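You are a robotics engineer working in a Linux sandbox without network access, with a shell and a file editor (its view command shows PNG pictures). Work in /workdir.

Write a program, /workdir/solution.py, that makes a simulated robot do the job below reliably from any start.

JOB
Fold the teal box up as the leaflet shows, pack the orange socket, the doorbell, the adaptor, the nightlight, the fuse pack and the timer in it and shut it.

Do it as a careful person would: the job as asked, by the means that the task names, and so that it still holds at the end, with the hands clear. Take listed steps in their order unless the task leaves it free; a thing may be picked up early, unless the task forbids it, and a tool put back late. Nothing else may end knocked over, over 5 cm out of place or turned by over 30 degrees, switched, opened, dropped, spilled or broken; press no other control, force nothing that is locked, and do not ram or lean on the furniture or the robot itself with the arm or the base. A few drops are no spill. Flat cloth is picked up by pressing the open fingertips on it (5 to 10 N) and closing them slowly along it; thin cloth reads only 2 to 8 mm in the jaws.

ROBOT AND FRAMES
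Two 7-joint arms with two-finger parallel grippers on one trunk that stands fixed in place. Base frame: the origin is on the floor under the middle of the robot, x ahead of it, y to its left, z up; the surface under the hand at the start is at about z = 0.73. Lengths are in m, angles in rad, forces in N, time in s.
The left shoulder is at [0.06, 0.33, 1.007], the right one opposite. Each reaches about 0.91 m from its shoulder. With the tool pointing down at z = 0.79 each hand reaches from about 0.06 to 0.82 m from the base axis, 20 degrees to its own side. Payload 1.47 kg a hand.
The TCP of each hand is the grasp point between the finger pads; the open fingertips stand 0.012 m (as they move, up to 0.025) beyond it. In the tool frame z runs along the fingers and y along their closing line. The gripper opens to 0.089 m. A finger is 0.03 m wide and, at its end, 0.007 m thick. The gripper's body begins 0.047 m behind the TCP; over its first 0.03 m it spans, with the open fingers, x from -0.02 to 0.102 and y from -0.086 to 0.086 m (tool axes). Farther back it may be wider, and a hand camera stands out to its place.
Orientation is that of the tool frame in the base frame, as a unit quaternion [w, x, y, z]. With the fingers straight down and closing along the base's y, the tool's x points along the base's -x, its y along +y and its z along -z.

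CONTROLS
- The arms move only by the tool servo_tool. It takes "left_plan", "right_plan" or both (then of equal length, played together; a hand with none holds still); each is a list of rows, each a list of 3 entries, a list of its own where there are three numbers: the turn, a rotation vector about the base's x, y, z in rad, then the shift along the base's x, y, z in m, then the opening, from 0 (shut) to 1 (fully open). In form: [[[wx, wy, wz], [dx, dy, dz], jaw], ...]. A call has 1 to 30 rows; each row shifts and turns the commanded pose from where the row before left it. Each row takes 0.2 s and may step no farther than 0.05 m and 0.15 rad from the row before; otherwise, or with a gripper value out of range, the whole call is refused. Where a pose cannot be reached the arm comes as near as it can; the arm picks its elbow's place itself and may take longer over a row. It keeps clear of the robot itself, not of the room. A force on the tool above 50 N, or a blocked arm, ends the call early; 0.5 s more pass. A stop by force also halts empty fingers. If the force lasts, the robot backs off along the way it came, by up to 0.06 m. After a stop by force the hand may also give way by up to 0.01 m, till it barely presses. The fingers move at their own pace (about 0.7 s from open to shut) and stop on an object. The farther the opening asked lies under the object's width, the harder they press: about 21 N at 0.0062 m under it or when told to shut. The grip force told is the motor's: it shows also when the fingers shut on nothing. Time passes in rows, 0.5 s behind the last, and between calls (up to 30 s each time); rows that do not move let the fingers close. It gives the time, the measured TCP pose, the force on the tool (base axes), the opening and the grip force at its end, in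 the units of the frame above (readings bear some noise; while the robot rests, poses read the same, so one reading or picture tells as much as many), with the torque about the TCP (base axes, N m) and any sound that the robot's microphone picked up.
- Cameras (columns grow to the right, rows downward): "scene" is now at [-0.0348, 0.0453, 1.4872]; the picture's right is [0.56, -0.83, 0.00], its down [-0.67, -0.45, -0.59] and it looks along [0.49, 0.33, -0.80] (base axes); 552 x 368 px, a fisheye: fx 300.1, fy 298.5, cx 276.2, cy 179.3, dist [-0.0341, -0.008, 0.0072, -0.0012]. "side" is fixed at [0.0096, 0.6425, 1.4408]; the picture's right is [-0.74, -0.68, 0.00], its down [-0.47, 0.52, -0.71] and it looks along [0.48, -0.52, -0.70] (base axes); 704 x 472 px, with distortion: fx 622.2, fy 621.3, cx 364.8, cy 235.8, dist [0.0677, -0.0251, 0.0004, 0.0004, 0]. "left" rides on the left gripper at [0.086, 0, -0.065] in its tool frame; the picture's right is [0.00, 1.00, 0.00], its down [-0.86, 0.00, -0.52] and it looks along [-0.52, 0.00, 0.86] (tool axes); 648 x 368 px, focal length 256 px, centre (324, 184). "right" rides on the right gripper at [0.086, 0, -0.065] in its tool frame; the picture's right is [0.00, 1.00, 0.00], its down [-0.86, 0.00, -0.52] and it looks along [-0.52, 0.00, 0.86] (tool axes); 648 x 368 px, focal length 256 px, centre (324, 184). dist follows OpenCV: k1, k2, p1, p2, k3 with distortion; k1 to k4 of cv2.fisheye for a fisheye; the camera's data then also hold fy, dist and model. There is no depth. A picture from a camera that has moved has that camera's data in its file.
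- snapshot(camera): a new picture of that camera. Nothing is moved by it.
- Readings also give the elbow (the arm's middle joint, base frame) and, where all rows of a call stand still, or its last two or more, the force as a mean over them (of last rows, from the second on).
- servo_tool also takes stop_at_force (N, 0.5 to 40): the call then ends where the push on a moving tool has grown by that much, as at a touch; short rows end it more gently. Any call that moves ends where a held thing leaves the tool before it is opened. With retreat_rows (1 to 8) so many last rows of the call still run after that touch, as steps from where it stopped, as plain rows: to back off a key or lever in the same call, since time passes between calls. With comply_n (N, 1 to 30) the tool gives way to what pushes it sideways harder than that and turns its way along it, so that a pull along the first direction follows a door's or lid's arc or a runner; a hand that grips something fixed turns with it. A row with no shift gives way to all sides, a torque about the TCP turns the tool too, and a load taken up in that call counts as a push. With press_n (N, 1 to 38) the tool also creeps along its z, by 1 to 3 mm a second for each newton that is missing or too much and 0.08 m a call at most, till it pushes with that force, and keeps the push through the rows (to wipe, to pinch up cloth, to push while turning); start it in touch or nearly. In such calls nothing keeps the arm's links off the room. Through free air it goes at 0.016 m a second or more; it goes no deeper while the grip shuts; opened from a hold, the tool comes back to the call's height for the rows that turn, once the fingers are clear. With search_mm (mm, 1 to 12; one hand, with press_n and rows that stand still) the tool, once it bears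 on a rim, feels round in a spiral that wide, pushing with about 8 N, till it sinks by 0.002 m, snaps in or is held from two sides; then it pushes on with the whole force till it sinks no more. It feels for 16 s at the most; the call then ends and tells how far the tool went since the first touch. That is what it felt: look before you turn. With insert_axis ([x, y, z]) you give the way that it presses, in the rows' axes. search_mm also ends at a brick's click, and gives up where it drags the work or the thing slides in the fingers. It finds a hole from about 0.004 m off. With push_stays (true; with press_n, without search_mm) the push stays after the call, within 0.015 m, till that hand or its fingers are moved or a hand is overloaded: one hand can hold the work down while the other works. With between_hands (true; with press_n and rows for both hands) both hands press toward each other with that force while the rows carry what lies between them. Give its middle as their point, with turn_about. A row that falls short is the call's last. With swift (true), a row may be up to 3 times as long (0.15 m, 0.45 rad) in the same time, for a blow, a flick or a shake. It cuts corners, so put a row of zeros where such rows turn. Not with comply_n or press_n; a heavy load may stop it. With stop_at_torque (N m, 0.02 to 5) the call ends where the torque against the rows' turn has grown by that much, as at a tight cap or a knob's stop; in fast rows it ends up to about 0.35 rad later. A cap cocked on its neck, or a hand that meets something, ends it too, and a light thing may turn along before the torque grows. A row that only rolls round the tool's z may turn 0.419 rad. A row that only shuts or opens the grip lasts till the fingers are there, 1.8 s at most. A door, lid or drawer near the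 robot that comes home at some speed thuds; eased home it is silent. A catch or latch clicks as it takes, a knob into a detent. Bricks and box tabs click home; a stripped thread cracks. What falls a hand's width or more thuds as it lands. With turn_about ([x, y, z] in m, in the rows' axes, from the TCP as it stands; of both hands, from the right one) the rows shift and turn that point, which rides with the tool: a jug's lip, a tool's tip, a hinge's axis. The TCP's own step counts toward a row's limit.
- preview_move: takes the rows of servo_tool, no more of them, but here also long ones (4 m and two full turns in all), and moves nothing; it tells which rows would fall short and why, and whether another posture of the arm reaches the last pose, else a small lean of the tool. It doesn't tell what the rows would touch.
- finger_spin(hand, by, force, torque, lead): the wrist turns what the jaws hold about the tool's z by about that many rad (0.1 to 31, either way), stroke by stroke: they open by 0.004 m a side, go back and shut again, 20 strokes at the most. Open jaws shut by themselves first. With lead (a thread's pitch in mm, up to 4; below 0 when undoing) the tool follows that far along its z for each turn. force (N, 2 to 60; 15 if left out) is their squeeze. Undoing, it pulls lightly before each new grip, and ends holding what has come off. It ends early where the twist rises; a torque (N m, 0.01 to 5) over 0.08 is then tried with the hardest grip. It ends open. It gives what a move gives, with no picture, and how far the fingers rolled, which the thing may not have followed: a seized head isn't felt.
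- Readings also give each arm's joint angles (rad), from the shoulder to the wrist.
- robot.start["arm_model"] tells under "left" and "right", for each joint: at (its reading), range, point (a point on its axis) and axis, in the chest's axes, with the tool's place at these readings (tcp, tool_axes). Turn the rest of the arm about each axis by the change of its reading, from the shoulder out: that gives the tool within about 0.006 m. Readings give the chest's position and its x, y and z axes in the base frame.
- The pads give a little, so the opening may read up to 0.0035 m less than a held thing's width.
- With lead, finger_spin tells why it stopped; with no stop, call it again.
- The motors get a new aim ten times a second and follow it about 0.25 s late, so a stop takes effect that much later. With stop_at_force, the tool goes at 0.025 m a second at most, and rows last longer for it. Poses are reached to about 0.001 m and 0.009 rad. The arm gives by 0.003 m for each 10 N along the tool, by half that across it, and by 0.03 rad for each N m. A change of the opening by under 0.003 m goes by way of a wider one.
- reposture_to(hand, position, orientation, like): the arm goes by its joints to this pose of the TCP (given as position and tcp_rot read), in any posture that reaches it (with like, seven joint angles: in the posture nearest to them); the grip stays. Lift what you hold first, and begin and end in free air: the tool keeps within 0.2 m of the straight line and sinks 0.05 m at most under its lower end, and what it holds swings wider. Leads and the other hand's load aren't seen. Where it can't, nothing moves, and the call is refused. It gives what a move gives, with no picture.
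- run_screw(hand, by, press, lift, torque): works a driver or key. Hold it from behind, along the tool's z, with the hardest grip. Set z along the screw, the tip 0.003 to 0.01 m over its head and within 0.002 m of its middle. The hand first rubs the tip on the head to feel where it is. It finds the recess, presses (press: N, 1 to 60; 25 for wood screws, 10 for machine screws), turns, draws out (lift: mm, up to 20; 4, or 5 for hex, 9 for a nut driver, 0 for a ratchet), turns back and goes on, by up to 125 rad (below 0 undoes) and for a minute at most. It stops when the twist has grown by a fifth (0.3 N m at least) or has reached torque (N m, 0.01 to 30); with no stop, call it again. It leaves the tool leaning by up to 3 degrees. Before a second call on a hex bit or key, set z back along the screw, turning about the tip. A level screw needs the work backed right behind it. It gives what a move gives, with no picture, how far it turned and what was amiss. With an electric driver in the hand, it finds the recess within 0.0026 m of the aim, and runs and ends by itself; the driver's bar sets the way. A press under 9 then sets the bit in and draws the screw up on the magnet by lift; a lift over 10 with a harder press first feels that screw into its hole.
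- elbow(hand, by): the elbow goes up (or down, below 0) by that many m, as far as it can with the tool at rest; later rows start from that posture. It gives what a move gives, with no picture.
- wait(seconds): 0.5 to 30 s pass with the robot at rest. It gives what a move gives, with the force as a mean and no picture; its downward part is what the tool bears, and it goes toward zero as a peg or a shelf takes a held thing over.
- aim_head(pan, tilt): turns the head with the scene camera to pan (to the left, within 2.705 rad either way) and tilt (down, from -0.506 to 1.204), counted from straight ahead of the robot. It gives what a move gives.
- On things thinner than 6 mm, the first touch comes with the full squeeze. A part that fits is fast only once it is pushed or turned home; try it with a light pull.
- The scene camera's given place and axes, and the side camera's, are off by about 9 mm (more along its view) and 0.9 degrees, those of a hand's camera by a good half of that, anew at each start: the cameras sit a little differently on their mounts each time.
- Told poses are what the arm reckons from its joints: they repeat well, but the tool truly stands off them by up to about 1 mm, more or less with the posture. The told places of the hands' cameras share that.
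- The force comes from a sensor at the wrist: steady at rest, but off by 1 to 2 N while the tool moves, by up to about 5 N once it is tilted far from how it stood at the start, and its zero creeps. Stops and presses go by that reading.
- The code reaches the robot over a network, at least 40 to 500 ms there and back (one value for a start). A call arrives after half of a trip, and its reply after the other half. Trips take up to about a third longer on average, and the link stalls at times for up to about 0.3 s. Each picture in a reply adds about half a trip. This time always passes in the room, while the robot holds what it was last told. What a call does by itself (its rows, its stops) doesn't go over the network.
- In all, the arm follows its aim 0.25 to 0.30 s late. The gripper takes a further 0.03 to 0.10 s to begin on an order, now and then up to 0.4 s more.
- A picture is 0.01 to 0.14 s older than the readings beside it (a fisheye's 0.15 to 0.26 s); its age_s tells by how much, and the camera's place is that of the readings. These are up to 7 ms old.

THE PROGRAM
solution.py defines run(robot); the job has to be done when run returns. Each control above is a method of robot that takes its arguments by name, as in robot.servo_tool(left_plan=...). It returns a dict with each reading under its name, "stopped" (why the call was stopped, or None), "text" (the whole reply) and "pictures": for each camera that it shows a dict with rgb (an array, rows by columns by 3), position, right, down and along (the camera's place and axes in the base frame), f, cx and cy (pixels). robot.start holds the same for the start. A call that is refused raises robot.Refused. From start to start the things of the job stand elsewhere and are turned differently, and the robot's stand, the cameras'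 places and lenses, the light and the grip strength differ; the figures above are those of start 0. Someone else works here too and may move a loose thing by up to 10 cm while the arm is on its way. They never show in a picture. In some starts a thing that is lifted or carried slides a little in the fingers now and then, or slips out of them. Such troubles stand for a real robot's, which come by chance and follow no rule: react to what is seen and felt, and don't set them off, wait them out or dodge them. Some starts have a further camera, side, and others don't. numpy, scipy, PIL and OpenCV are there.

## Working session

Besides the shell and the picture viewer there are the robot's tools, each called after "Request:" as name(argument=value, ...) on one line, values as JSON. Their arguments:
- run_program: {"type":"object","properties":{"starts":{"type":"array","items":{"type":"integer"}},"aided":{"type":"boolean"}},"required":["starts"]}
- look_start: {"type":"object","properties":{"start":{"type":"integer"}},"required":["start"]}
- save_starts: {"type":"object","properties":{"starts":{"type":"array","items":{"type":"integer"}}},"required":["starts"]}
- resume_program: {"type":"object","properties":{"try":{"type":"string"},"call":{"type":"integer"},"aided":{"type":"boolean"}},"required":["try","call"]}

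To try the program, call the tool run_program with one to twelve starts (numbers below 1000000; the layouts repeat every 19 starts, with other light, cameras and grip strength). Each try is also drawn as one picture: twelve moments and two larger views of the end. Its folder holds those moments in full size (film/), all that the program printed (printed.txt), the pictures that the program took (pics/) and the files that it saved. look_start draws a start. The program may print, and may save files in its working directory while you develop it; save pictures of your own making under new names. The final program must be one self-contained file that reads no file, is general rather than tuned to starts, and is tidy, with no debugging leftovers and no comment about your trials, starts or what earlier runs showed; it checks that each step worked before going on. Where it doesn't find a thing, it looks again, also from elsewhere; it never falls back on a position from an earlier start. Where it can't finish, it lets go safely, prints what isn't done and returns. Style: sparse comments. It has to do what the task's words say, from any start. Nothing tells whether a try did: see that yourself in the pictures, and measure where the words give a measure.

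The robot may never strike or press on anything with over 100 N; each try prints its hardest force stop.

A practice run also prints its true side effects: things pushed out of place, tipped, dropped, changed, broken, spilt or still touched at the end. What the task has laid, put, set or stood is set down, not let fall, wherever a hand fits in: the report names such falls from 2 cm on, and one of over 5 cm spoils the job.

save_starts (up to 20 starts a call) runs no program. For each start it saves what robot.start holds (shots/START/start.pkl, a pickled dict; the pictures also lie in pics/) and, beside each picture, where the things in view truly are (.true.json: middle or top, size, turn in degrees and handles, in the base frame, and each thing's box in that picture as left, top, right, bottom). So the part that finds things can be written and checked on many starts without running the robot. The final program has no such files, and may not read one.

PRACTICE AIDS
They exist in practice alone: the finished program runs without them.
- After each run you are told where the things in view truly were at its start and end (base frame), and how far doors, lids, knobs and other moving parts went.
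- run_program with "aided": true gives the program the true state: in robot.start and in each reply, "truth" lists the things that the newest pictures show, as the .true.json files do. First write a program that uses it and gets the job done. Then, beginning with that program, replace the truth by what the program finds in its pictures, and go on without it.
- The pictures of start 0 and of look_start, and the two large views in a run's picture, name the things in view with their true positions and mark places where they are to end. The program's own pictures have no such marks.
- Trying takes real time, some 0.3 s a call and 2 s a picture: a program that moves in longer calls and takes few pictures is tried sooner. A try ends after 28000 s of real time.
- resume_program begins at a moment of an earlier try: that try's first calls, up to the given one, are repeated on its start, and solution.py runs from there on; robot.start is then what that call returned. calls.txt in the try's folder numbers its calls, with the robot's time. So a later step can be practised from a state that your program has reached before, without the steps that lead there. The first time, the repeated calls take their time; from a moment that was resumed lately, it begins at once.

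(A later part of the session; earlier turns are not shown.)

```bash
cd /workdir; cat dev/lib0.py dev/s1.py; sed -n '/^def run/,$p' runs/022_start9/solution.py; sed -n '/^def run/,$p' runs/023_start9/solution.py
```

```text
import numpy as np, json
from scipy.spatial.transform import Rotation as Rot
np.set_printoptions(precision=4, suppress=True, linewidth=200)
rad=np.radians
def log(*a):
    with open('log.txt','a') as f: print(*a,file=f)
def rot_of(q): return Rot.from_quat([q[1],q[2],q[3],q[0]]).as_matrix()
def rv(v): return Rot.from_rotvec(v).as_matrix()
def Rz(a): return rv([0,0,a])
def tool_rot(o):
    "o = (az, lean_x, lean_y) degrees: camera side azimuth and where the wrist leans"
    return rv([-rad(o[2]),rad(o[1]),0])@Rz(rad(o[0]))@np.diag([1.,-1,-1])
def ori_of(R):
    up=-R[:,2]; s=np.hypot(up[0],up[1]); a=np.arctan2(s,up[2])
    l=up[:2]/max(s,1e-9)*a
    x=(rv([-l[1],l[0],0]).T@R)[:,0]
    az=np.degrees(np.arctan2(x[1],x[0]))
    if az<-165: az+=360
    return np.array([az,*np.degrees(l)])
H=('left','right')
class Bot:
    def __init__(s,robot):
        s.r=robot; s.st=robot.start; s.p={}; s.o={}; s.j={}
        for h in H:
            s.sync(h); s.j[h]=min(1.0,s.st[h+'_finger_gap']/0.0888)
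            if s.j[h]<0.08: s.j[h]=0.0
        s.c=np.zeros(3); s.psi=0; s.truth={}
        s.take(s.st)
    def take(s,r):
        for t in r.get('truth',[]): s.truth[t['name']]=t
        return {t['name']:t for t in r.get('truth',[])}
    def frame(s):
        b=s.truth['teal box']; s.c=np.array([b['centre'][0],b['centre'][1],0.73]); s.psi=rad((b['yaw']%360)-180)
    def sync(s,h):
        s.p[h]=np.array(s.st[h+'_position']); s.o[h]=ori_of(rot_of(s.st[h+'_tcp_rot']))
    def W(s,p): return s.c+Rz(s.psi)@(np.array(p,float)/1000)
    def B(s,p): return Rz(s.psi).T@(np.array(p)-s.c)*1000
    def WO(s,o): return np.array([o[0]+np.degrees(s.psi),*(Rz(s.psi)[:2,:2]@np.array(o[1:],float))])
    def pose(s,p,o,off=(0,0,0)):
        o=s.WO(o); return s.W(p)-tool_rot(o)@(np.array(off)/1000),o
    def rows(s,h,way,step,turn=0.14):
        rows=[]; p,o=s.p[h],s.o[h]
        for q,oo,j in way:
            oo=np.array(oo,float)
            n=int(max(1,np.ceil(np.linalg.norm(q-p)/step-1e-6),np.ceil((abs(oo[0]-o[0])+np.linalg.norm(oo[1:]-o[1:]))/np.degrees(turn))))
            for k in range(n):
                a,b=o+(oo-o)*k/n,o+(oo-o)*(k+1)/n
                rows.append([Rot.from_matrix(tool_rot(b)@tool_rot(a).T).as_rotvec().tolist(),((q-p)/n).tolist(),float(j)])
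            p,o=q,oo; s.j[h]=j
        s.p[h],s.o[h]=p,o
        return rows
    def go(s,left=None,right=None,**kw):
        for k in range(4):
            why=s.go1(left,right,**kw)
            if not why or 'held thing' not in s.st['text']: return why
            near=lambda w,h: w and w[min(len(w)-1,1+int(np.argmin([np.linalg.norm(q[0]-s.p[h]) for q in w]))):]
            left,right=near(left,'left'),near(right,'right')
    def go1(s,left=None,right=None,step=0.04,rest=1,tag='',turn=0.14,**kw):
        plan={h:s.rows(h,w,step,turn) for h,w in (('left',left),('right',right)) if w}
        n=max(len(v) for v in plan.values())+rest
        for h,v in plan.items(): v+= [[[0,0,0],[0,0,0],float(s.j[h])]]*(n-len(v))
        for k in range(0,n,30):
            s.st=s.r.servo_tool(**{h+'_plan':v[k:k+30] for h,v in plan.items()},**kw)
            if s.st['stopped']:
                for h in plan: s.sync(h)
                break
            for h in plan:
                if h+' hand out of reach' in s.st['text']: log('   SHORT',[l for l in s.st['text'].split('\n') if 'out of reach' in l])
        s.rep(tag,plan)
        return s.st['stopped']
    def press(s,h,n,rows=4,**kw):
        s.st=s.r.servo_tool(**{h+'_plan':[[[0,0,0],[0,0,0],float(s.j[h])]]*rows},press_n=n,push_stays=True,insert_axis=[0,0,-1],**kw)
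        s.sync(h); s.rep('press',[h])
    def rel(s,h,d,j=None):
        return [(s.p[h]+Rz(s.psi)@np.array(d)/1000,s.o[h],s.j[h] if j is None else j)]
    def rep(s,tag,hands=H):
        t=f"[{s.st['time_s']:.1f}] {tag}"
        for h in hands:
            f=s.st.get(h+'_mean force',s.st[h+'_ft_force'])
            t+=f" |{h[0]} tcp {s.B(s.st[h+'_position']).round(1)} err {(s.B(s.st[h+'_position'])-s.B(s.p[h])).round(1)} F {(Rz(s.psi).T@f).round(1)} gap {s.st[h+'_finger_gap']*1000:.1f}"
        if len(hands)==1: t+=f" g{s.st[list(hands)[0]+'_gripper_force']:.0f}"
        for l in s.st['text'].split('\n'):
            if not l.startswith(('left','right','time','chest','head','truth')): t+=' || '+('touch' if 'as much as was asked' in l else l[:200])
        log(t)
    def look(s,*cams):
        seen={}
        for c in cams or ('side',): seen.update(s.take(s.r.snapshot(camera=c)))
        b=s.truth['teal box']
        log('    ',b['centre'],b['yaw'],b['tilt'],{''.join(w[0] for w in n.split()[2:]):t['now'] for n,t in seen.items() if 'now' in t and abs(t['now'])>0.5})
def tipz(gap): return 12+np.sqrt(55**2-(gap/2-8.9)**2)-42.04
def corner(j,sx=-1,sy=-1): return np.array([15.*sx,44.4*j*sy,tipz(88.8*j)-1.5])
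sg={'left':1,'right':-1}
def sides1(b):
    P=b.pose
    J=0.5; tip=corner(J)
    O=lambda h,l=8:(-90*sg[h],l*sg[h],35*sg[h])
    T=lambda h:b.B(b.st[h+'_position']+rot_of(b.st[h+'_tcp_rot'])@np.array(tip)/1000)
    F=lambda h:Rz(b.psi).T@b.st[h+'_ft_force']
    both=lambda f,**k:b.go(left=f('left'),right=f('right'),**k)
    both(lambda h:[(*P((100*sg[h],150*sg[h],200),(-90*sg[h],0,0)),J)],tag='up')
    both(lambda h:[(*P((147*sg[h],0,60),O(h),tip),J),(*P((147*sg[h],0,12),O(h),tip),J)],tag='over')
    for h in H:
        b.go(**{h:b.rel(h,(0,0,-20))},tag='touch',stop_at_force=3)
    both(lambda h:b.rel(h,(0,0,0.3)))
    p0={h:b.p[h].copy() for h in H}; z0={h:T(h)[2] for h in H}
    D=lambda h,x,z:(p0[h]+Rz(b.psi)@np.array([-sg[h]*(7+x),0,z])/1000,b.o[h],J)
    x=0; dz={h:0 for h in H}; last=0
    arc=lambda z:48.5-np.sqrt(48.5**2-z*z)
    for f,z in [(0,0),(6,0),(10,0),(14,5),(19,7),(21,9),(20,14),(17,20),(13,26),(9,33)]:
        f0=(F('left')[0]-F('right')[0])/2
        if f: x+=(f-f0)/1.5+arc(z)-arc(last)
        last=z
        both(lambda h:[D(h,x,z+dz[h])],step=0.01,rest=0,tag=f'{f},{z} x{x:.1f}')
        for h in H: dz[h]+=0.9*(z-(T(h)[2]-z0[h]))*(f>0)
    b.look('side')
    both(lambda h:[D(h,-7,20)],step=0.01)
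    b.look('side'); b.frame()

def hold(b,t):
    while t>0: b.st=b.r.wait(seconds=min(t,30)); t-=30
    b.rep('held')

def sides2(b,amax=140,t=120):
    P=b.pose
    both=lambda f,**k:b.go(left=f('left'),right=f('right'),**k)
    J=0.36; tip=corner(J)
    def at(h,a):
        if a<=90:
            u=91.5+48.5*np.cos(rad(a))+1.5*np.sin(rad(a)); z=1.5+48.5*np.sin(rad(a))-10
            u-=9*np.tan(rad(10))
        else:
            u=91.5+38*np.cos(rad(a))+1.5*np.sin(rad(a)); z=1.5+38*np.sin(rad(a))-1.5*np.cos(rad(a))
        return (*P((u*sg[h],0,max(z,5)),(-90*sg[h],np.interp(a,[0,90,160],[14,10,20])*sg[h],30*sg[h]),tip),J)
    both(lambda h:[(*P((150*sg[h],0,25),(-90*sg[h],14*sg[h],30*sg[h]),tip),J)],rest=3)
    both(lambda h:[(*P((146*sg[h],0,6),(-90*sg[h],14*sg[h],30*sg[h]),tip),J)])
    both(lambda h:[at(h,x) for x in list(np.arange(18,amax,6))+[amax]],rest=2,tag=f'a{amax}')
    b.look('side')
    for k in range(t//30): hold(b,30)
    both(lambda h:[at(h,x) for x in np.arange(amax,65,-8)],rest=2,tag=f'back')
    both(lambda h:b.rel(h,(5*sg[h],0,70)))
    b.look('side'); b.frame()

def ear(b,su,sv,amax=150,t=0):
    P=b.pose
    fold,hold_=('left','right') if sv>0 else ('right','left')
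    oh=(90*sv,0,-30*sv); of=(-90*sv,0,30*sv)
    tipc=(0,0,25)
    b.go(**{hold_:[(*P((93*su,-40*sv,100),oh,tipc),0.45)],fold:[(*P((126*su,105*sv,100),of,tipc),0)]},tag='over')
    b.go(**{hold_:[(*P((93*su,-30*sv,50),oh,tipc),0.45),(*P((91.5*su,-30*sv,24),oh,tipc),0.45)],fold:[(*P((126*su,105*sv,50),of,tipc),0),(*P((126*su,105*sv,28),of,tipc),0)]},step=0.02)
    b.go(**{hold_:b.rel(hold_,(0,0,0),0)},tag='pinch')
    def at(a):
        d=np.array([-su*np.sin(rad(a)),sv*np.cos(rad(a))]); n=np.array([su*np.cos(rad(a)),sv*np.sin(rad(a))])
        c=np.array([91.5*su,71*sv])+36*d
        c=c+n*1.5+np.array([np.tanh(n[0]*4)*9,13*sv*np.tanh(abs(n[1])*2.5)])
        return (*P((c[0],c[1],28),of,tipc),0)
    b.go(**{fold:[at(a) for a in list(np.arange(0,amax,8))+[amax]]},rest=2,tag='ear')
    b.look('side',fold)
    if t: hold(b,t)
    b.go(**{fold:[at(a) for a in np.arange(amax,60,-12)]+[(*P((60*su,115*sv,100),of,tipc),0)]},tag='back')
    b.go(**{hold_:b.rel(hold_,(0,0,0),0.45)},tag='open')
    b.go(**{hold_:[(*P((91.5*su,-40*sv,100),oh,tipc),0.45)]})
    b.look('side'); b.frame()

def dirn(a): return np.array([np.cos(rad(a)),np.sin(rad(a))])
def front1(b,U=0,lift=35):
    P=b.pose; h='left'
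    oh=(-90,0,-22); tipc=(0,0,25); V=-22
    C=(0,7,25); K=(0,13,11)
    def at(t):
        o=(0,0,np.interp(t,[0,45,100],[30,30,10]))
        k=np.array([74.5,1.5])+97*dirn(t); c=np.array([74.5,1.5])+80*dirn(t)+1.5*dirn(t-90)
        w=np.interp(t,[45,70],[0,1])
        return ((1-w)*P((U,*k),o,K)[0]+w*P((U,*c),o,C)[0],b.WO(o),0)
    b.go(right=[(*P((93,V-10,120),(90,0,0),tipc),0.45),(*P((93,V-10,120),oh,tipc),0.45)],left=[(*P((0,170,120),(0,0,0),tipc),0),(*P((U,190,80),(0,0,30),K),0)],tag='over')
    b.go(right=[(*P((93,V,50),oh,tipc),0.45),(*P((91.5,V,24),oh,tipc),0.45)],left=[(*P((U,190,21),(0,0,30),K),0)],step=0.02)
    b.go(right=b.rel('right',(0,0,0),0),tag='pinch')
    down=b.rel('right',(0,0,0))
    b.go(right=b.rel('right',(-3,0,lift)),step=0.015,tag='lift')
    b.look('left')
    b.go(left=[at(12)],step=0.008,tag='in')
    b.go(left=[at(t) for t in range(16,45,4)],right=down,step=0.008,tag='44')
    b.look('left')
    b.go(left=[at(t) for t in range(50,101,5)],tag='100')
    b.look('left')
    def tip(v,z,gap,lean=0):
        "pad-side tip corner of the inner finger at (v,z)"
        return (*P((U,v,z),(0,0,lean),(0,gap/2,tipz(gap))),gap/88.8)
    b.go(left=[tip(58,78,0,8),tip(50,72,0,6),tip(44,65,0,3),tip(40,58,0),tip(39,56,0,-3)],tag='172')
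    b.look('left')
    b.go(left=[tip(39,56,g,-3) for g in (8,16,24,32,40,48,56)],rest=2,tag='open')
    b.look('left')
    b.go(left=[tip(39,51,56),tip(39,45,56)],tag='190')
    b.look('left')
    b.go(left=[tip(39,44,50),tip(39,43,44),tip(40,40,39)],tag='200')
    b.look('left')
    b.go(left=[tip(42,35,35),tip(46,30,31),tip(52,25,25)],tag='235')
    b.look('left')
    b.go(left=[tip(57,22,19),tip(62,20,14)],tag='260')
    b.look('left')
    b.go(left=[(*P((U,71.5,18),(0,0,0),tipc),0)],rest=4,tag='pinch')
    b.look('left')
    b.go(left=b.rel(h,(0,0,0),0.45),right=b.rel('right',(0,0,0),0.45),rest=3,tag='open')
    b.go(left=b.rel(h,(0,0,100),0.45),right=b.rel('right',(0,0,100),0.45))
    b.look('side','left')

def back1(b,tilt=8):
    P=b.pose; tipc=(0,0,25)
    def holder(t,j=0,z=16):
        d=np.array([71.5-76,z]); c,s=np.cos(rad(t)),np.sin(rad(t))
        return (*P((0,76+d[0]*c+d[1]*s,-d[0]*s+d[1]*c),(0,0,t),tipc),j)
    K=(0,-13,11); C=(0,-7,25); o=(0,0,-45)
    def at(t):
        d=np.array([-np.cos(rad(t)),np.sin(rad(t))]); n=np.array([-np.sin(rad(t)),-np.cos(rad(t))])
        k=np.array([-74,1.5])+212*d+1.5*n; c=np.array([-74,1.5])+np.interp(t,[60,90],[195,165])*d+1.5*n
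        w=np.interp(t,[45,70],[0,1])
        return ((1-w)*P((0,*k),o,K)[0]+w*P((0,*c),o,C)[0],b.WO(o),0)
    b.go(left=[holder(0,0.4,80)],right=[(*P((0,-200,150),(0,0,0),tipc),0),(*P((0,-325,80),o,K),0)],tag='over')
    b.go(left=[holder(0,0.4)],right=[(*P((0,-325,28),o,K),0)],step=0.02)
    b.go(left=[holder(0)],rest=2,tag='pinch')
    b.go(left=[holder(t) for t in (2,4,6,tilt)],tag='tilt')
    b.look('right','side')
    b.go(right=[at(7)],step=0.012,tag='in')
    b.look('right')
    b.go(left=[holder(t) for t in (6,4,2,0)],right=[at(t) for t in range(10,41,5)],tag='40')
    b.look('right','side')
    b.go(right=[at(t) for t in range(45,91,5)],tag='90')
    b.look('right','side')
    b.go(right=[at(t) for t in (95,100,105)],tag='105')
    b.look('right','side')
    hold(b,30)
    b.go(right=[at(t) for t in range(100,39,-10)],tag='back')
    b.look('right','side')

def d_(e): return np.array([-np.cos(rad(e)),np.sin(rad(e))])
def chain(e1,e2,s=138): return np.array([-74,1.5])+49*d_(e1)+s*d_(e2)
def flap1(b,U=0):
    P=b.pose; tipc=(0,0,25)
    def grip(e1,e2,f,r,gap,j=None):
        return (*P((U,*(chain(e1,e2)+r*d_(e2+f))),(0,0,e2+f-90),(0,0,tipz(gap))),gap/88.8 if j is None else j)
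    b.go(right=[(*P((U,-290,170),(0,0,-40),tipc),0),grip(44,51,1,70,70)],rest=3,tag='over')
    b.go(right=[grip(44,51,1,10,70)],step=0.02)
    b.look('right','side')
    b.go(right=[grip(44,51,1,10,g) for g in (60,50,40,30,20,10,0)],rest=2,tag='pinch')
    b.look('right')
    b.go(right=[grip(np.interp(f,[0,115],[44,33]),np.interp(f,[0,115],[52,46]),f,10,0) for f in range(5,116,5)],tag='roll')
    b.look('right','side')
    hold(b,5)
    b.go(right=[grip(np.interp(f,[60,115],[42,33]),np.interp(f,[60,115],[52,46]),f,10,0) for f in range(110,59,-5)],tag='unroll')
    b.go(right=[grip(42,52,60,10,30)],rest=3)
    b.go(right=[grip(42,52,60,70,30)],rest=1)
    b.look('right','side')

def lidpose(b,U,e1,e2,s,n,gap,lean=0,az=0,j=None):
    "finger tips' middle at (U,s,n) of the lid, tool along the lid, leaning in its plane"
    q=chain(e1,e2,s)+n*d_(e2+90)
    R=rv([-rad(e2-90),0,0])@tool_rot((az,lean,0))
    o=ori_of(R)
    if az<-90 and o[0]>0: o[0]-=360
    return (*b.pose((U,*q),o,(0,0,tipz(gap))),gap/88.8 if j is None else j)
def flap2(b,U=25):
    L=lambda *a,**k:lidpose(b,U,*a,**k)
    b.go(right=[L(44,51,215,6,36),L(44,51,165,6,36)],rest=2,tag='over')
    b.look('right')
    b.go(right=[L(44,51,140,6,36)],step=0.008,tag='140')
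    b.look('right')
    b.go(right=[L(44,51,120,6,36)],step=0.008,tag='120')
    b.look('right')
    b.go(right=[L(44,51,95,9,34)],step=0.008,tag='95')
    b.look('right')
    b.go(right=[L(np.interp(e,[51,90],[44,46]),e,95,10,30,lean=(e-51)/2) for e in (60,70,80,90)],tag='up')
    b.look('right')
    b.go(right=[L(46,90,95,g/2-3,g,lean=20) for g in (24,16,8)]+[L(46,90,95,1,6,lean=20,j=0)],rest=2,tag='shut')
    b.look('right','side')
def wing(b,h,su,amax=158,t=15):
    P=b.pose; v0,z=chain(46,90,97)
    def at(a,r=None,back=0,dz=0):
        r=r or np.interp(a,[20,70],[35,30])
        o=(-90,su*np.interp(a,[0,100],[15,30]),np.interp(a,[30,120],[0,20]))
        d=np.array([su*np.cos(rad(a)),np.sin(rad(a))]); m=np.array([su*np.sin(rad(a)),-np.cos(rad(a))])
        c=np.array([87*su,v0])+r*d+(1.5+back)*m
        return (*P((*c,z+dz),o,(-16*np.tanh(3*np.cos(rad(a))),7*su,24)),0)
    b.go(**{h:[at(0,back=15,dz=110)]},tag='over')
    b.go(**{h:[at(0,back=15)]})
    b.go(**{h:[at(a) for a in range(0,41,8)]},tag='40'); b.look('side',h)
    b.go(**{h:[at(a) for a in range(48,97,8)]},tag='96'); b.look('side',h)
    b.go(**{h:[at(a) for a in range(104,amax,8)]+[at(amax)]},rest=2,tag='max'); b.look('side',h)
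    hold(b,t)
    b.go(**{h:[at(a) for a in range(amax,80,-12)]+[at(80,back=15),at(80,back=15,dz=110)]},tag='back'); b.look('side',h)
def run(robot):
    b=Bot(robot); b.look('side'); b.frame(); P=b.pose; U=0; tipc=(0,0,25); h='left'
    def tip(v,z,gap,lean=0,j=None):
        return (*P((U,v,z),(0,0,lean),(0,gap/2,tipz(gap))),gap/88.8 if j is None else j)
    b.j['right']=0
    b.go(left=[tip(39,43,45),tip(40,38,41),tip(42,32,38)],tag='215')
    b.go(left=[tip(45,26,35),tip(47,20,32),tip(48,13,32),tip(49,7,32)],tag='240')
    b.look('left')
    b.go(left=[tip(52,7.5,26),tip(55,8,21,0,0)],rest=4,tag='shut')
    b.look('left')
    for v,z,g,l in [(57,9,19,0),(59,10,17,0),(61,11,15,0),(63,12,13,0),(65,12,11,0)]:
        b.go(left=[tip(v,z,g,l,0)],rest=3,tag=str(g))
        b.look('left')
    b.go(left=b.rel(h,(0,0,0),0.45),right=b.rel('right',(0,0,0),0.45),rest=3,tag='open')
    b.go(left=b.rel(h,(0,0,100),0.45),right=b.rel('right',(0,0,100),0.45))
    b.look('side','left')
def run(robot):
    b=Bot(robot); b.look('side'); b.frame(); P=b.pose; U=0; tipc=(0,0,25); h='left'
    b.go(left=[(*P((0,71.5,70),(0,0,0),tipc),0)],rest=3,tag='over')
    b.go(left=[(*P((0,71.5,57),(0,0,0),tipc),0)],tag='over')
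    b.go(left=b.rel(h,(0,0,-12)),stop_at_force=3,tag='touch')
    b.look('left')
    for k in range(6):
        b.go(left=b.rel(h,(0,0,-1.2)),rest=2,tag='down')
        b.look('left')
    b.go(left=b.rel(h,(0,0,40)),tag='up')
    b.look('left')
    print(b.st['text'])
```

```bash
cd /workdir; cat runs/031_start9/log.txt | cut -c1-260 | sed 's/  */ /g; s/\[ /[/g'; sed -n '/^def run/,$p' runs/031_start9/solution.py; python3 -c "
import json
for t in json.load(open('shots/9/pics/000_scene.true.json')): print(t)
" | cut -c1-400
```

```text
 [0.42, -0.036, 0.731] -174.0 0 fw=89.5 iw=96.5 llw=89.1 l=74.4 lf=103.4 rlw=88.8 rs=89.3 wt=82.6
[613.0] away |l [60.4 212.9 81.6] e[0.4 0.7 0.6] F[-0.2 0.5 0.2] gap 0.0
[614.9] 175 |r [-0.1 41.8 87. ] e[-0.1 0.1 -0.2] F[0.2 -0.4 0.3] gap 0.0
 [0.421, -0.034, 0.731] -174.0 0 fw=89.5 iw=96.5 lfe=89.6 llw=89.1 l=83.8 lf=103.3 rlw=88.8 rs=89.3 wt=82.6
[616.5] 178 |r [0.1 43.2 81.6] e[0.1 0.1 0.4] F[-0.1 0.5 0.1] gap 0.0
 [0.421, -0.034, 0.731] -174.0 0 fw=89.5 iw=96.5 lfe=89.6 llw=89.1 l=86.7 lf=103.3 rlw=88.8 wt=82.6
[618.2] 180 |r [0.2 44. 77.3] e[0.2 0.2 0.2] F[-0.3 0.3 0.2] gap 0.0
 [0.421, -0.034, 0.731] -174.0 0 fw=89.5 iw=96.5 lfe=89.6 llw=89.1 l=88.7 lf=103.3 rlw=88.8 wt=82.6
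[619.9] 182 |r [0.4 43.8 73.4] e[0.4 -0.2 0.4] F[-0. -0.1 1.3] gap 0.0
 [0.421, -0.034, 0.731] -174.0 0 fw=89.5 iw=96.5 lfe=89.6 llw=89.1 l=90.6 lf=103.3 rlw=88.8 wt=82.6
[621.6] 184 |r [0.5 43.8 69. ] e[0.5 -0.2 0.1] F[-0.4 -0.2 1.8] gap 0.0
 [0.421, -0.034, 0.731] -174.0 0 fw=89.5 iw=96.5 lfe=89.6 llw=89.1 l=92.5 lf=103.3 rlw=88.8 wt=82.6
[654.0] 180 |r [-0. 43.7 76.4] e[-0. -0.1 -0.7] F[-0.1 -0.3 -0.1] gap 0.0
 [0.421, -0.034, 0.731] -174.0 0 fw=89.5 iw=96.5 lfe=89.6 llw=89.1 l=90.0 lf=103.3 rlw=88.8 wt=82.6
[655.7] 177 |r [0.6 42.6 83. ] e[0.6 -0.2 -0.2] F[-0.3 0. -0.3] gap 0.0
 [0.421, -0.035, 0.731] -174.0 0 fw=89.5 iw=96.5 lfe=89.6 llw=89.1 l=88.5 lf=103.3 rlw=88.8 wt=82.6
[657.4] 174 |r [-0.3 41.6 89. ] e[-0.3 0.3 -0.2] F[-0. -0.2 -0.2] gap 0.0
 [0.421, -0.035, 0.731] -174.0 0 fw=89.5 iw=96.5 lfe=89.6 llw=89.1 l=86.1 lf=103.3 rlw=88.8 wt=82.6
[659.1] 170 |r [-0.1 38.6 97. ] e[-0.1 -0. -0.1] F[-0.4 -0.1 -0.4] gap 0.0
 [0.421, -0.035, 0.731] -174.0 0 fw=89.5 iw=96.5 lfe=89.6 llw=89.1 l=82.8 lf=103.3 rlw=88.8 wt=82.6
[660.8] 160 |r [-0.1 29.6 115.7] e[-0.1 0.5 0.1] F[-0.3 0.1 -0.4] gap 0.0
 [0.421, -0.035, 0.731] -174.0 0 fw=89.5 iw=96.5 lfe=89.6 llw=89.1 l=74.8 lf=103.3 rlw=88.8 wt=82.6
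 [0.421, -0.035, 0.731] -174.0 0 fw=89.5 iw=96.5 lfe=89.6 llw=89.1 l=74.8 lf=103.3 rlw=88.8 wt=82.6
def run(robot):
    a=Dbg(robot); a.look('side'); box=a.box()
    def at(e,away=0):
        lid=lid_frame(box,np.interp(e,[50,105],[44,90]),e)
        s=118; lean=np.interp(e,[120,180],[-45,-15])
        return box.pose(box.local(lid.point((0,-1.5-away,s))),aim(0,0,lean),at=(0,-7*np.tanh((180+lean-e)/10),0))
    a.move(left=[box.pose((0,120,70),aim(0,0,30)),box.pose((60,200,60),aim(90,0,30))],tag='away')
    a.move(right=[at(e) for e in range(167,176,2)],tag='175'); a.look('right','left')
    for e in (178,180,182,184):
        a.move(right=at(e),rest=2,tag=str(e)); a.look('right','side')
    a.wait(30)
    for e in (180,177,174,170,160):
        a.move(right=at(e),rest=3,tag=str(e)); a.look('right')
    a.look('side')
time_s
things
```

```bash
cd /workdir; cat runs/032_start9/log.txt | cut -c1-200 | sed 's/  */ /g; s/\[ /[/g'; cat runs/032_start9/calls.txt | sed -n '170,330p' | cut -c1-60 | paste - - - | head -70
```

```text
 [0.421, -0.032, 0.732] -174.0 0 fw=89.6 iw=98.1 lfe=89.6 ls=89.4 l=6.8 lf=1.2 rs=89.6 wt=82.4
[420.0] |l [-1.2 71. 102.1] e[-0.5 0.2 -0.1] F[-0.3 0.4 -0.1] gap 39.6 |r [-0.4 -315.9 189.2] e[-0.4 -0.3 0.6] F[-0.2 0.1 -0.7] gap 0.0
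[422.1] |l [-78.7 72.1 88.9] e[-0.8 0.6 -0.8] F[-0.3 0.3 0.3] gap 39.6
[424.9] front |l [-53.5 71.8 45.1] e[-1.1 0.3 -0.4] F[0.4 0.6 0.3] gap 9.6
[426.8] over lid |r [56.2 -241.3 199.3] e[-0.6 0.3 0.3] F[-0.4 0.2 -0.6] gap 70.5
[428.4] |r [31.6 -198.7 145.8] e[0.3 -1.1 1.2] F[0.5 -1.5 0.9] gap 70.5
[431.9] shut |r [33.7 -200.7 149.6] e[0.3 0.4 0.6] F[-0.7 0.7 -0.5] gap 3.3
[434.2] |l [-79.3 71.7 89.2] e[-1.3 0.2 -0.8] F[0.3 0.7 -0.1] gap 35.7
[436.4] away |l [-61.5 249.9 273.2] e[-1.5 -0.1 -1.1] F[-0.4 0.2 0.1] gap 0.0
[442.1] carry |r [-42. 3.2 317.5] e[-1.1 0.3 -0. ] F[-0.1 0. -0.9] gap 2.7
[446.6] astride |l [-120.1 -1.5 118.3] e[0.2 -1.5 -0.5] F[-0.4 0.2 -0.1] gap 36.0
[448.7] pinch |l [-120.2 -1.5 118.4] e[0.2 -1.5 -0.6] F[-0.4 0.4 -0.3] gap 2.7
[457.1] 112 |l [-74.6 30.1 117.7] e[-0.1 -0.8 -1.3] F[-3.1 -0.2 0.4] gap 3.3
 [0.434, 0.0, 0.798] 90.0 47 bw=39.0 lbe=97.0 l=4.0 rbe=98.6 rlw=111.7 rs=89.5
[460.2] 60 |l [-104.5 26.5 117.9] e[0.2 -1.8 -1.1] F[-1.3 -0.1 0.1] gap 2.7
[464.6] out |l [-163.4 6.3 168.9] e[-0.4 -1.7 -1.3] F[0.1 -0. 0.3] gap 33.9
 [0.432, 0.002, 0.798] 90.0 47 bw=38.9 lbe=97.0 ls=89.4 l=4.0 rbe=98.6 rlw=58.2
[466.1] beside |l [-156.3 6.6 113.7] e[-0.3 -1.4 -1.5] F[-0.2 -0.1 0.3] gap 33.9
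[469.4] 142 |l [-92.2 7.2 114. ] e[-2.1 -0.4 -1.5] F[-4. 1.2 -0.7] gap 27.3
 [0.432, 0.001, 0.797] 90.0 47 bw=38.9 lbe=97.0 l=4.0 rbe=98.6 rlw=136.3 rs=89.5
[471.5] max |l [-77.8 7.6 114.9] e[-0.4 -0.9 -0.8] F[-1.7 1.1 0.2] gap 21.9
 [0.431, 0.001, 0.797] 90.0 48 bw=38.8 lbe=97.0 l=3.9 rbe=98.6 rlw=154.1 rs=89.5
[491.2] back |l [-158.5 7.2 213.8] e[-0.6 -1.8 -1.3] F[-0.1 0. 0.4] gap 36.0
 [0.431, 0.001, 0.797] 90.0 48 bw=38.6 lbe=97.0 ls=89.3 l=3.9 rbe=98.6 rlw=87.2
[493.2] over lid |l [-58.6 -2. 214.3] e[0. -2. -1.1] F[-0.3 -0.4 0.2] gap 39.9
[494.9] |l [-33.4 -1.6 144.2] e[-0.2 -1.6 -1.2] F[-0.4 -0.1 0.4] gap 39.9
[497.6] shut |l [-33.5 -1.4 144.7] e[-0.1 -1.4 -1.3] F[-0.2 1.8 1.2] gap 3.3
[499.3] open |r [33.9 -1. 145.8] e[0.7 -1. 0.4] F[-0.1 0.1 -0.3] gap 39.9
[500.8] |r [69.7 -0.9 245.3] e[0.1 -0.9 -0.1] F[-0.1 -0.1 -0.6] gap 39.9
[503.5] astride |r [120.6 -0.6 118.6] e[0.3 -0.6 -0.2] F[0.1 0.2 -0.2] gap 36.0
[505.6] pinch |r [120.6 -0.9 118.7] e[0.2 -0.9 -0.3] F[-0.2 -1.1 0.3] gap 3.3
[513.7] 112 |r [74.5 30.2 119.3] e[0. -0.7 0.3] F[0.2 -0.2 -0.2] gap 3.3
 [0.431, 0.002, 0.796] 90.0 48 bw=38.5 lbe=97.0 llw=111.0 ls=89.3 l=4.0 rbe=98.6 rlw=87.1
[516.8] 60 |r [105. 27. 119.] e[0.3 -1.3 -0. ] F[-0.4 -0.9 -0.2] gap 2.7
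[521.3] out |r [163.5 7.6 169.6] e[0.5 -0.4 -0.6] F[-0.2 -0.2 -0.4] gap 33.9
 [0.43, 0.001, 0.796] 90.0 48 bw=38.5 lbe=97.0 llw=57.6 l=4.0 rbe=98.6 rlw=87.1 rs=89.4
[522.8] beside |r [156.6 6.9 114.7] e[0.6 -1.1 -0.5] F[-0. -0.2 -0.2] gap 33.9
[526.0] 142 |r [91.9 7.6 114.7] e[1.8 -0. -0.8] F[4. 0.7 -0.7] gap 27.3
 [0.429, 0.004, 0.796] 90.0 48 bw=38.4 lbe=96.9 llw=132.7 ls=89.3 l=4.0 rbe=98.6 rlw=87.1
[528.1] max |r [78.2 7.8 115.1] e[0.8 -0.7 -0.6] F[3.7 -0.4 -0.2] gap 21.9
 [0.43, 0.004, 0.795] 90.0 48 bw=38.3 lbe=96.9 llw=150.6 ls=89.2 l=3.8 rbe=98.5 rlw=87.1
[547.8] back |r [158.7 8.3 214.3] e[0.8 -0.7 -0.8] F[0.1 -0.4 -0.5] gap 36.0
 [0.429, 0.002, 0.796] 90.0 48 bw=38.2 lbe=96.9 llw=73.0 l=3.9 lf=-0.6 rbe=98.5 rlw=87.1 rs=89.4
[549.9] over lid |r [58.9 -0.9 214.7] e[0.3 -0.9 -0.7] F[0.1 0.7 -0.2] gap 39.9
[551.6] |r [33.1 -0.9 144.8] e[-0.1 -0.9 -0.6] F[0.1 0.1 -0.1] gap 39.9
[554.3] shut |r [33.5 -1.1 145.5] e[0.1 -1.1 -0.5] F[1.8 -2.1 0.9] gap 2.7
[556.0] open |l [-33.5 -2. 143.8] e[-0.3 -2. -1.6] F[-0.3 -0.4 0.3] gap 39.9
[557.5] |l [-70.1 -1.8 244.4] e[-0.5 -1.8 -1. ] F[-0.2 -0.3 0.2] gap 39.9
[560.9] |l [-60.7 249.9 323.1] e[-0.7 -0.1 -1.2] F[-0.1 0.6 -0.1] gap 0.0
[566.8] carry back |r [32.8 -201.2 148.5] e[-0.5 -0.1 -0.5] F[0.2 -0. 0.3] gap 3.3
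[569.5] |l [-79.5 71.4 88.5] e[-1.6 -0.1 -1.2] F[-0.2 0.9 0. ] gap 39.9
[572.2] front |l [-53.8 72.4 44. ] e[-1.4 0.9 -1.5] F[-0.5 3.8 0.7] gap 9.6
[573.9] open |r [32.3 -201.2 147.5] e[-0.8 -0.4 -1.1] F[-0.2 0.1 -1. ] gap 39.9
[575.4] |r [69.1 -263.9 226. ] e[-0.5 -0.2 -0.3] F[-0.7 -0. -0.6] gap 39.9
[577.7] |r [-0.7 -215.2 166.8] e[-0.7 0.3 0.1] F[-0.4 -0.3 -0.5] gap 60.0
[580.4] pinch |r [-0.7 -218.2 169. ] e[-0.7 -0.4 -0.6] F[-0.3 0.3 -0.8] gap 2.7
[586.1] roll |r [-0.9 -178.9 138.4] e[-0.9 -0.5 -0.3] F[1.9 -2.2 2.9] gap 3.3
 [0.419, -0.032, 0.732] -174.0 0 fw=89.6 iw=98.1 llw=73.1 l=7.8 lf=116.0 rlw=87.1 rs=89.3 wt=82.3
[589.2] |r [-0.4 -193.3 168.1] e[-0.4 -0.1 0.3] F[0.9 -1.1 0.3] gap 2.7
[591.7] |r [-0.9 -174.8 224. ] e[-0.9 -0.3 -0.1] F[0.6 -0.2 -0.2] gap 39.9
 [0.419, -0.032, 0.732] -174.0 0 fw=89.6 iw=98.2 l=6.7 lf=60.5 rbe=98.5 rlw=87.1 rs=89.3 wt=82.3
[595.3] behind |r [-1.3 -306.4 88. ] e[-1.3 -0.6 -0.9] F[0.1 0.1 -0.4] gap 30.0
[601.4] 110 |r [-0.8 -84.4 121. ] e[-0.8 -0.2 -0.6] F[0.2 -1.4 0. ] gap 29.7
 [0.419, -0.031, 0.732] -174.0 0 bw=90.8 fw=90.0 iw=98.2 l=17.2 lf=62.0 rlw=87.1 rs=89.3 wt=82.3
[604.1] |l [-79.4 71.5 89.2] e[-1.3 -0. -0.8] F[-0. 0.8 -0.3] gap 35.7
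[606.8] |l [-0.8 166.7 116.1] e[-0.8 -0.5 -1.1] F[0.2 0.5 0.1] gap 0.0
 [0.397, 0.067, 0.731] -170.0 0 fw=89.5 iw=97.1 lfe=89.6 llw=73.1 ls=89.1 l=7.8 lf=62.0 rlw=87.0 wt=81.9
[610.7] 150 |r [-2.1 -60.2 71.4] e[-2.1 -0.3 -1.2] F[0. 0.1 -0.6] gap 87.3
 [0.393, 0.099, 0.731] -170.0 0 bw=57.5 fw=89.5 iw=97.1 lfe=89.6 ls=89.1 l=8.3 lf=61.9 wt=81.9
[613.1] brace |r [-2.1 -54. 64.7] e[-2.1 -0.3 -0.5] F[-0. -0.2 -0.6] gap 83.1
 [0.392, 0.1, 0.731] -170.0 0 bw=56.4 fw=89.5 iw=97.1 lfe=89.6 ls=89.1 l=8.2 lf=61.8 wt=81.9
[615.8] 50 |l [-1.1 89.4 110.4] e[-1.1 0. -0.9] F[-0.2 0.5 0.3] gap 0.0
 [0.392, 0.1, 0.731] -171.0 0 bw=56.3 lbe=96.6 llw=73.1 ls=89.1 l=8.2 lf=61.8 rbe=98.1 rlw=87.0
[617.5] f80 |l [-1.2 83.6 102. ] e[-1.2 0.4 -1. ] F[-0.2 0.2 0.2] gap 0.0
 [0.392, 0.1, 0.731] -171.0 0 bw=56.3 lbe=96.6 llw=73.1 ls=89.1 l=8.2 lf=61.8 rbe=98.1 rlw=87.0
[619.1] f100 |l [-1.1 77. 98.5] e[-1.1 -0. -1.2] F[-0.1 0.1 -0.1] gap 0.0
 [0.392, 0.1, 0.731] -171.0 0 bw=56.3 lbe=96.6 llw=73.1 ls=89.1 l=8.2 lf=61.8 rbe=98.1 rlw=87.0
[620.8] f120 |l [-1.2 70.2 97.1] e[-1.2 0. -1.6] F[-0.2 0.3 0. ] gap 0.0
 [0.392, 0.1, 0.731] -171.0 0 bw=56.3 lbe=96.6 llw=73.1 ls=89.1 l=8.2 lf=61.8 rbe=98.1 rlw=87.0
[623.6] in |l [-0.9 74.1 75.3] e[-0.9 -0.4 -1. ] F[-0.2 0.4 0.5] gap 0.0 |r [-1.3 -50.4 61.5] e[-1.3 0.3 -0.5] F[-0.5 -0.3 -0.6] gap 80.4
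 [0.392, 0.102, 0.731] -171.0 0 bw=59.4 lbe=96.6 llw=73.1 ls=89.1 l=8.5 rbe=98.1 rlw=87.0 rs=89.2
[628.3] off |l [-1.3 155.2 105.9] e[-1.3 0.7 -0.4] F[0.1 0.1 -0.3] gap 0.0
 [0.392, 0.103, 0.731] -171.0 0 bw=59.1 fw=89.5 iw=97.1 lbe=96.5 llw=73.2 ls=89.1 l=8.5 wt=81.9
[631.2] home |r [-1.7 -46. 54.4] e[-1.7 0.3 -0.8] F[-0.2 -0.1 -0.7] gap 74.4
 [0.391, 0.115, 0.732] -173.0 0 bw=60.8 fw=89.5 iw=97.1 lbe=96.5 ls=89.1 l=8.6 rs=89.2 wt=81.9
[655.7] clear |r [-2. -87. 155.2] e[-2. -0.7 0. ] F[-0.3 -0.2 -0.4] gap 74.4
 [0.391, 0.115, 0.731] -173.0 0 bw=46.7 fw=89.5 iw=97.1 lbe=96.5 lfe=89.6 ls=89.0 l=7.1 lf=61.8 wt=82.0
 [0.391, 0.116, 0.731] -173.0 0 fw=89.5 iw=97.1 lbe=96.5 lfe=89.6 ls=89.0 l=7.1 lf=61.8 wt=82.0
170 384.6 s snapshot	171 415.3 s wait	172 417.6 s servo_tool
173 417.7 s snapshot	174 417.9 s snapshot	175 418.1 s snapshot
176 420.0 s servo_tool	177 422.1 s servo_tool	178 424.9 s servo_tool
179 426.8 s servo_tool	180 428.4 s servo_tool	181 431.9 s servo_tool
182 434.2 s servo_tool	183 436.4 s servo_tool	184 442.1 s servo_tool
185 446.6 s servo_tool	186 448.7 s servo_tool	187 455.6 s servo_tool
188 457.1 s servo_tool	189 457.2 s snapshot	190 457.4 s snapshot
191 460.2 s servo_tool	192 464.6 s servo_tool	193 464.8 s snapshot
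194 466.1 s servo_tool	195 469.4 s servo_tool	196 469.5 s snapshot
197 469.7 s snapshot	198 471.5 s servo_tool	199 471.6 s snapshot
200 471.8 s snapshot	201 487.5 s wait	202 491.2 s servo_tool
203 491.3 s snapshot	204 491.5 s snapshot	205 493.2 s servo_tool
206 494.9 s servo_tool	207 497.6 s servo_tool	208 499.3 s servo_tool
209 500.8 s servo_tool	210 503.5 s servo_tool	211 505.6 s servo_tool
212 512.2 s servo_tool	213 513.7 s servo_tool	214 513.9 s snapshot
215 514.0 s snapshot	216 516.8 s servo_tool	217 521.3 s servo_tool
218 521.4 s snapshot	219 522.8 s servo_tool	220 526.0 s servo_tool
221 526.2 s snapshot	222 526.4 s snapshot	223 528.1 s servo_tool
224 528.3 s snapshot	225 528.5 s snapshot	226 544.1 s wait
227 547.8 s servo_tool	228 548.0 s snapshot	229 548.1 s snapshot
230 549.9 s servo_tool	231 551.6 s servo_tool	232 554.3 s servo_tool
233 556.0 s servo_tool	234 557.5 s servo_tool	235 560.9 s servo_tool
236 566.8 s servo_tool	237 569.5 s servo_tool	238 572.2 s servo_tool
239 573.9 s servo_tool	240 575.4 s servo_tool	241 577.7 s servo_tool
242 580.4 s servo_tool	243 586.1 s servo_tool	244 586.2 s snapshot
245 589.2 s servo_tool	246 591.7 s servo_tool	247 591.8 s snapshot
248 592.0 s snapshot	249 595.3 s servo_tool	250 601.4 s servo_tool
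251 601.6 s snapshot	252 601.8 s snapshot	253 604.1 s servo_tool
254 606.8 s servo_tool	255 606.9 s snapshot	256 607.1 s snapshot
257 610.7 s servo_tool	258 610.8 s snapshot	259 611.0 s snapshot
260 611.2 s snapshot	261 613.1 s servo_tool	262 613.2 s snapshot
263 613.4 s snapshot	264 615.8 s servo_tool	265 615.9 s snapshot
266 617.5 s servo_tool	267 617.6 s snapshot	268 617.8 s snapshot
269 619.1 s servo_tool	270 619.2 s snapshot	271 619.4 s snapshot
272 620.8 s servo_tool	273 620.9 s snapshot	274 621.1 s snapshot
275 623.6 s servo_tool	276 623.8 s snapshot	277 624.0 s snapshot
278 624.2 s snapshot	279 628.3 s servo_tool	280 628.5 s snapshot
281 628.6 s snapshot	282 631.2 s servo_tool	283 631.3 s snapshot
284 631.5 s snapshot	285 631.7 s snapshot	286 652.4 s wait
287 655.7 s servo_tool	288 655.8 s snapshot	289 656.0 s snapshot
290 656.2 s snapshot	291 686.9 s wait	292 687.0 s snapshot
293 687.2 s snapshot	294 687.4 s snapshot	
```

```bash
cd /workdir; python3 -c "
import json
d=json.load(open('shots/9/pics/000_scene.true.json'))
for t in d['things']: print(t)
" | cut -c1-330; python3 -c "
import json,glob,collections
S=collections.defaultdict(set)
for f in glob.glob('shots/*/pics/*.true.json'):
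  for t in json.load(open(f))['things']:
    if 'size' in t: S[t['name']].add(tuple(t['size']))
for k,v in S.items(): print(k,sorted(v)[:6])
"; ls shots/9/pics
```

```text
{'name': 'teal box', 'centre': [0.422, -0.035, 0.731], 'size': [0.183, 0.148, 0.003], 'yaw': -175.0, 'tilt': 0, 'foot_top_z': [0.73, 0.733], 'box': [311, 192, 367, 257]}
{'name': 'orange socket', 'centre': [0.419, 0.262, 0.74], 'size': [0.09, 0.037, 0.021], 'yaw': -180.0, 'tilt': 0, 'foot_top_z': [0.73, 0.751], 'box': [231, 185, 252, 215]}
{'name': 'teal box inside', 'top': [0.422, -0.037, 0.733], 'size': [0.156, 0.111], 'yaw': -175.0}
{'name': 'doorbell', 'centre': [0.429, 0.384, 0.74], 'size': [0.068, 0.03, 0.02], 'yaw': -91.0, 'tilt': 0, 'foot_top_z': [0.73, 0.75], 'box': [194, 181, 218, 195]}
{'name': 'adaptor', 'centre': [0.618, 0.311, 0.74], 'size': [0.034, 0.054, 0.02], 'yaw': -179.0, 'tilt': 0, 'foot_top_z': [0.73, 0.75], 'box': [240, 142, 258, 155]}
{'name': 'nightlight', 'centre': [0.321, 0.336, 0.74], 'size': [0.036, 0.06, 0.02], 'yaw': 120.0, 'tilt': 0, 'foot_top_z': [0.73, 0.75], 'box': [199, 212, 214, 231]}
{'name': 'fuse pack', 'centre': [0.469, 0.206, 0.74], 'size': [0.034, 0.05, 0.02], 'yaw': -88.0, 'tilt': 0, 'foot_top_z': [0.73, 0.75], 'box': [256, 181, 272, 199]}
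{'name': 'timer', 'centre': [0.543, 0.212, 0.74], 'size': [0.044, 0.062, 0.021], 'yaw': 88.0, 'tilt': 0, 'foot_top_z': [0.73, 0.751], 'box': [260, 163, 278, 182]}
{'name': 'teal box left side', 'centre': [0.538, -0.025, 0.731], 'moves': 'turns', 'axis': [0.09, -1.0, 0.0], 'pivot': [0.513, -0.027, 0.731], 'now': 0.0, 'shut_open': [90.0, 0.0], 'box': [320, 181, 366, 200]}
{'name': 'teal box front wall', 'centre': [0.413, 0.063, 0.731], 'moves': 'turns', 'axis': [1.0, 0.09, 0.0], 'pivot': [0.416, 0.039, 0.731], 'now': -0.0, 'shut_open': [90.0, 0.0], 'box': [293, 190, 319, 249]}
{'name': 'teal box back wall', 'centre': [0.431, -0.133, 0.731], 'moves': 'turns', 'axis': [-1.0, -0.09, 0.0], 'pivot': [0.429, -0.109, 0.731], 'now': -0.0, 'shut_open': [90.0, 0.0], 'box': [363, 200, 383, 258]}
{'name': 'teal box left front ear', 'centre': [0.529, 0.075, 0.731], 'handles': [[0.517, 0.097, 0.731]], 'moves': 'turns', 'axis': [1.0, 0.09, 0.0], 'pivot': [0.532, 0.046, 0.731], 'now': -0.0, 'shut_open': [90.0, 0.0], 'box': [300, 179, 321, 193]}
{'name': 'teal box left back ear', 'centre': [0.546, -0.122, 0.731], 'handles': [[0.539, -0.144, 0.731]], 'moves': 'turns', 'axis': [-1.0, -0.09, 0.0], 'pivot': [0.545, -0.095, 0.731], 'now': 0.0, 'shut_open': [90.0, 0.0], 'box': [365, 188, 382, 202]}
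{'name': 'teal box wall top', 'centre': [0.411, 0.091, 0.731], 'moves': 'turns', 'axis': [1.0, 0.09, 0.0], 'pivot': [0.411, 0.088, 0.731], 'now': -0.0, 'shut_open': [90.0, 0.0], 'box': [291, 191, 303, 245]}
{'name': 'teal box inner wall', 'centre': [0.408, 0.118, 0.731], 'handles': [[0.407, 0.135, 0.731]], 'moves': 'turns', 'axis': [1.0, 0.09, 0.0], 'pivot': [0.411, 0.094, 0.731], 'now': -0.0, 'shut_open': [90.0, 0.0], 'box': [274, 190, 300, 244]}
{'name': 'teal box right side', 'centre': [0.306, -0.045, 0.731], 'moves': 'turns', 'axis': [-0.09, 1.0, 0.0], 'pivot': [0.331, -0.043, 0.731], 'now': 0.0, 'shut_open': [90.0, 0.0], 'box': [310, 246, 364, 274]}
teal box [(0.183, 0.148, 0.003)]
orange socket [(0.09, 0.037, 0.021)]
teal box inside [(0.156, 0.111)]
doorbell [(0.068, 0.03, 0.02)]
adaptor [(0.034, 0.054, 0.02)]
nightlight [(0.036, 0.06, 0.02)]
fuse pack [(0.034, 0.05, 0.02)]
timer [(0.044, 0.062, 0.021)]
box leaflet [(0.42, 0.193, 0.265)]
000_left.json
000_left.png
000_left.true.json
000_right.json
000_right.png
000_right.true.json
000_scene.json
000_scene.png
000_scene.true.json
000_side.json
000_side.png
000_side.true.json
```

```bash
cd /workdir; python3 -c "
from PIL import Image
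ims=[Image.open(f'shots/{s}/pics/000_left.png').convert('RGB') for s in (9,0,5,13)]
o=Image.new('RGB',(1296*1,736))
for k,i in enumerate(ims): o.paste(i,(k%2*648,k//2*368))
o=o.resize((1944,1104),Image.LANCZOS); o.save('tmp/a.png')"
```

```text
(no output)
```

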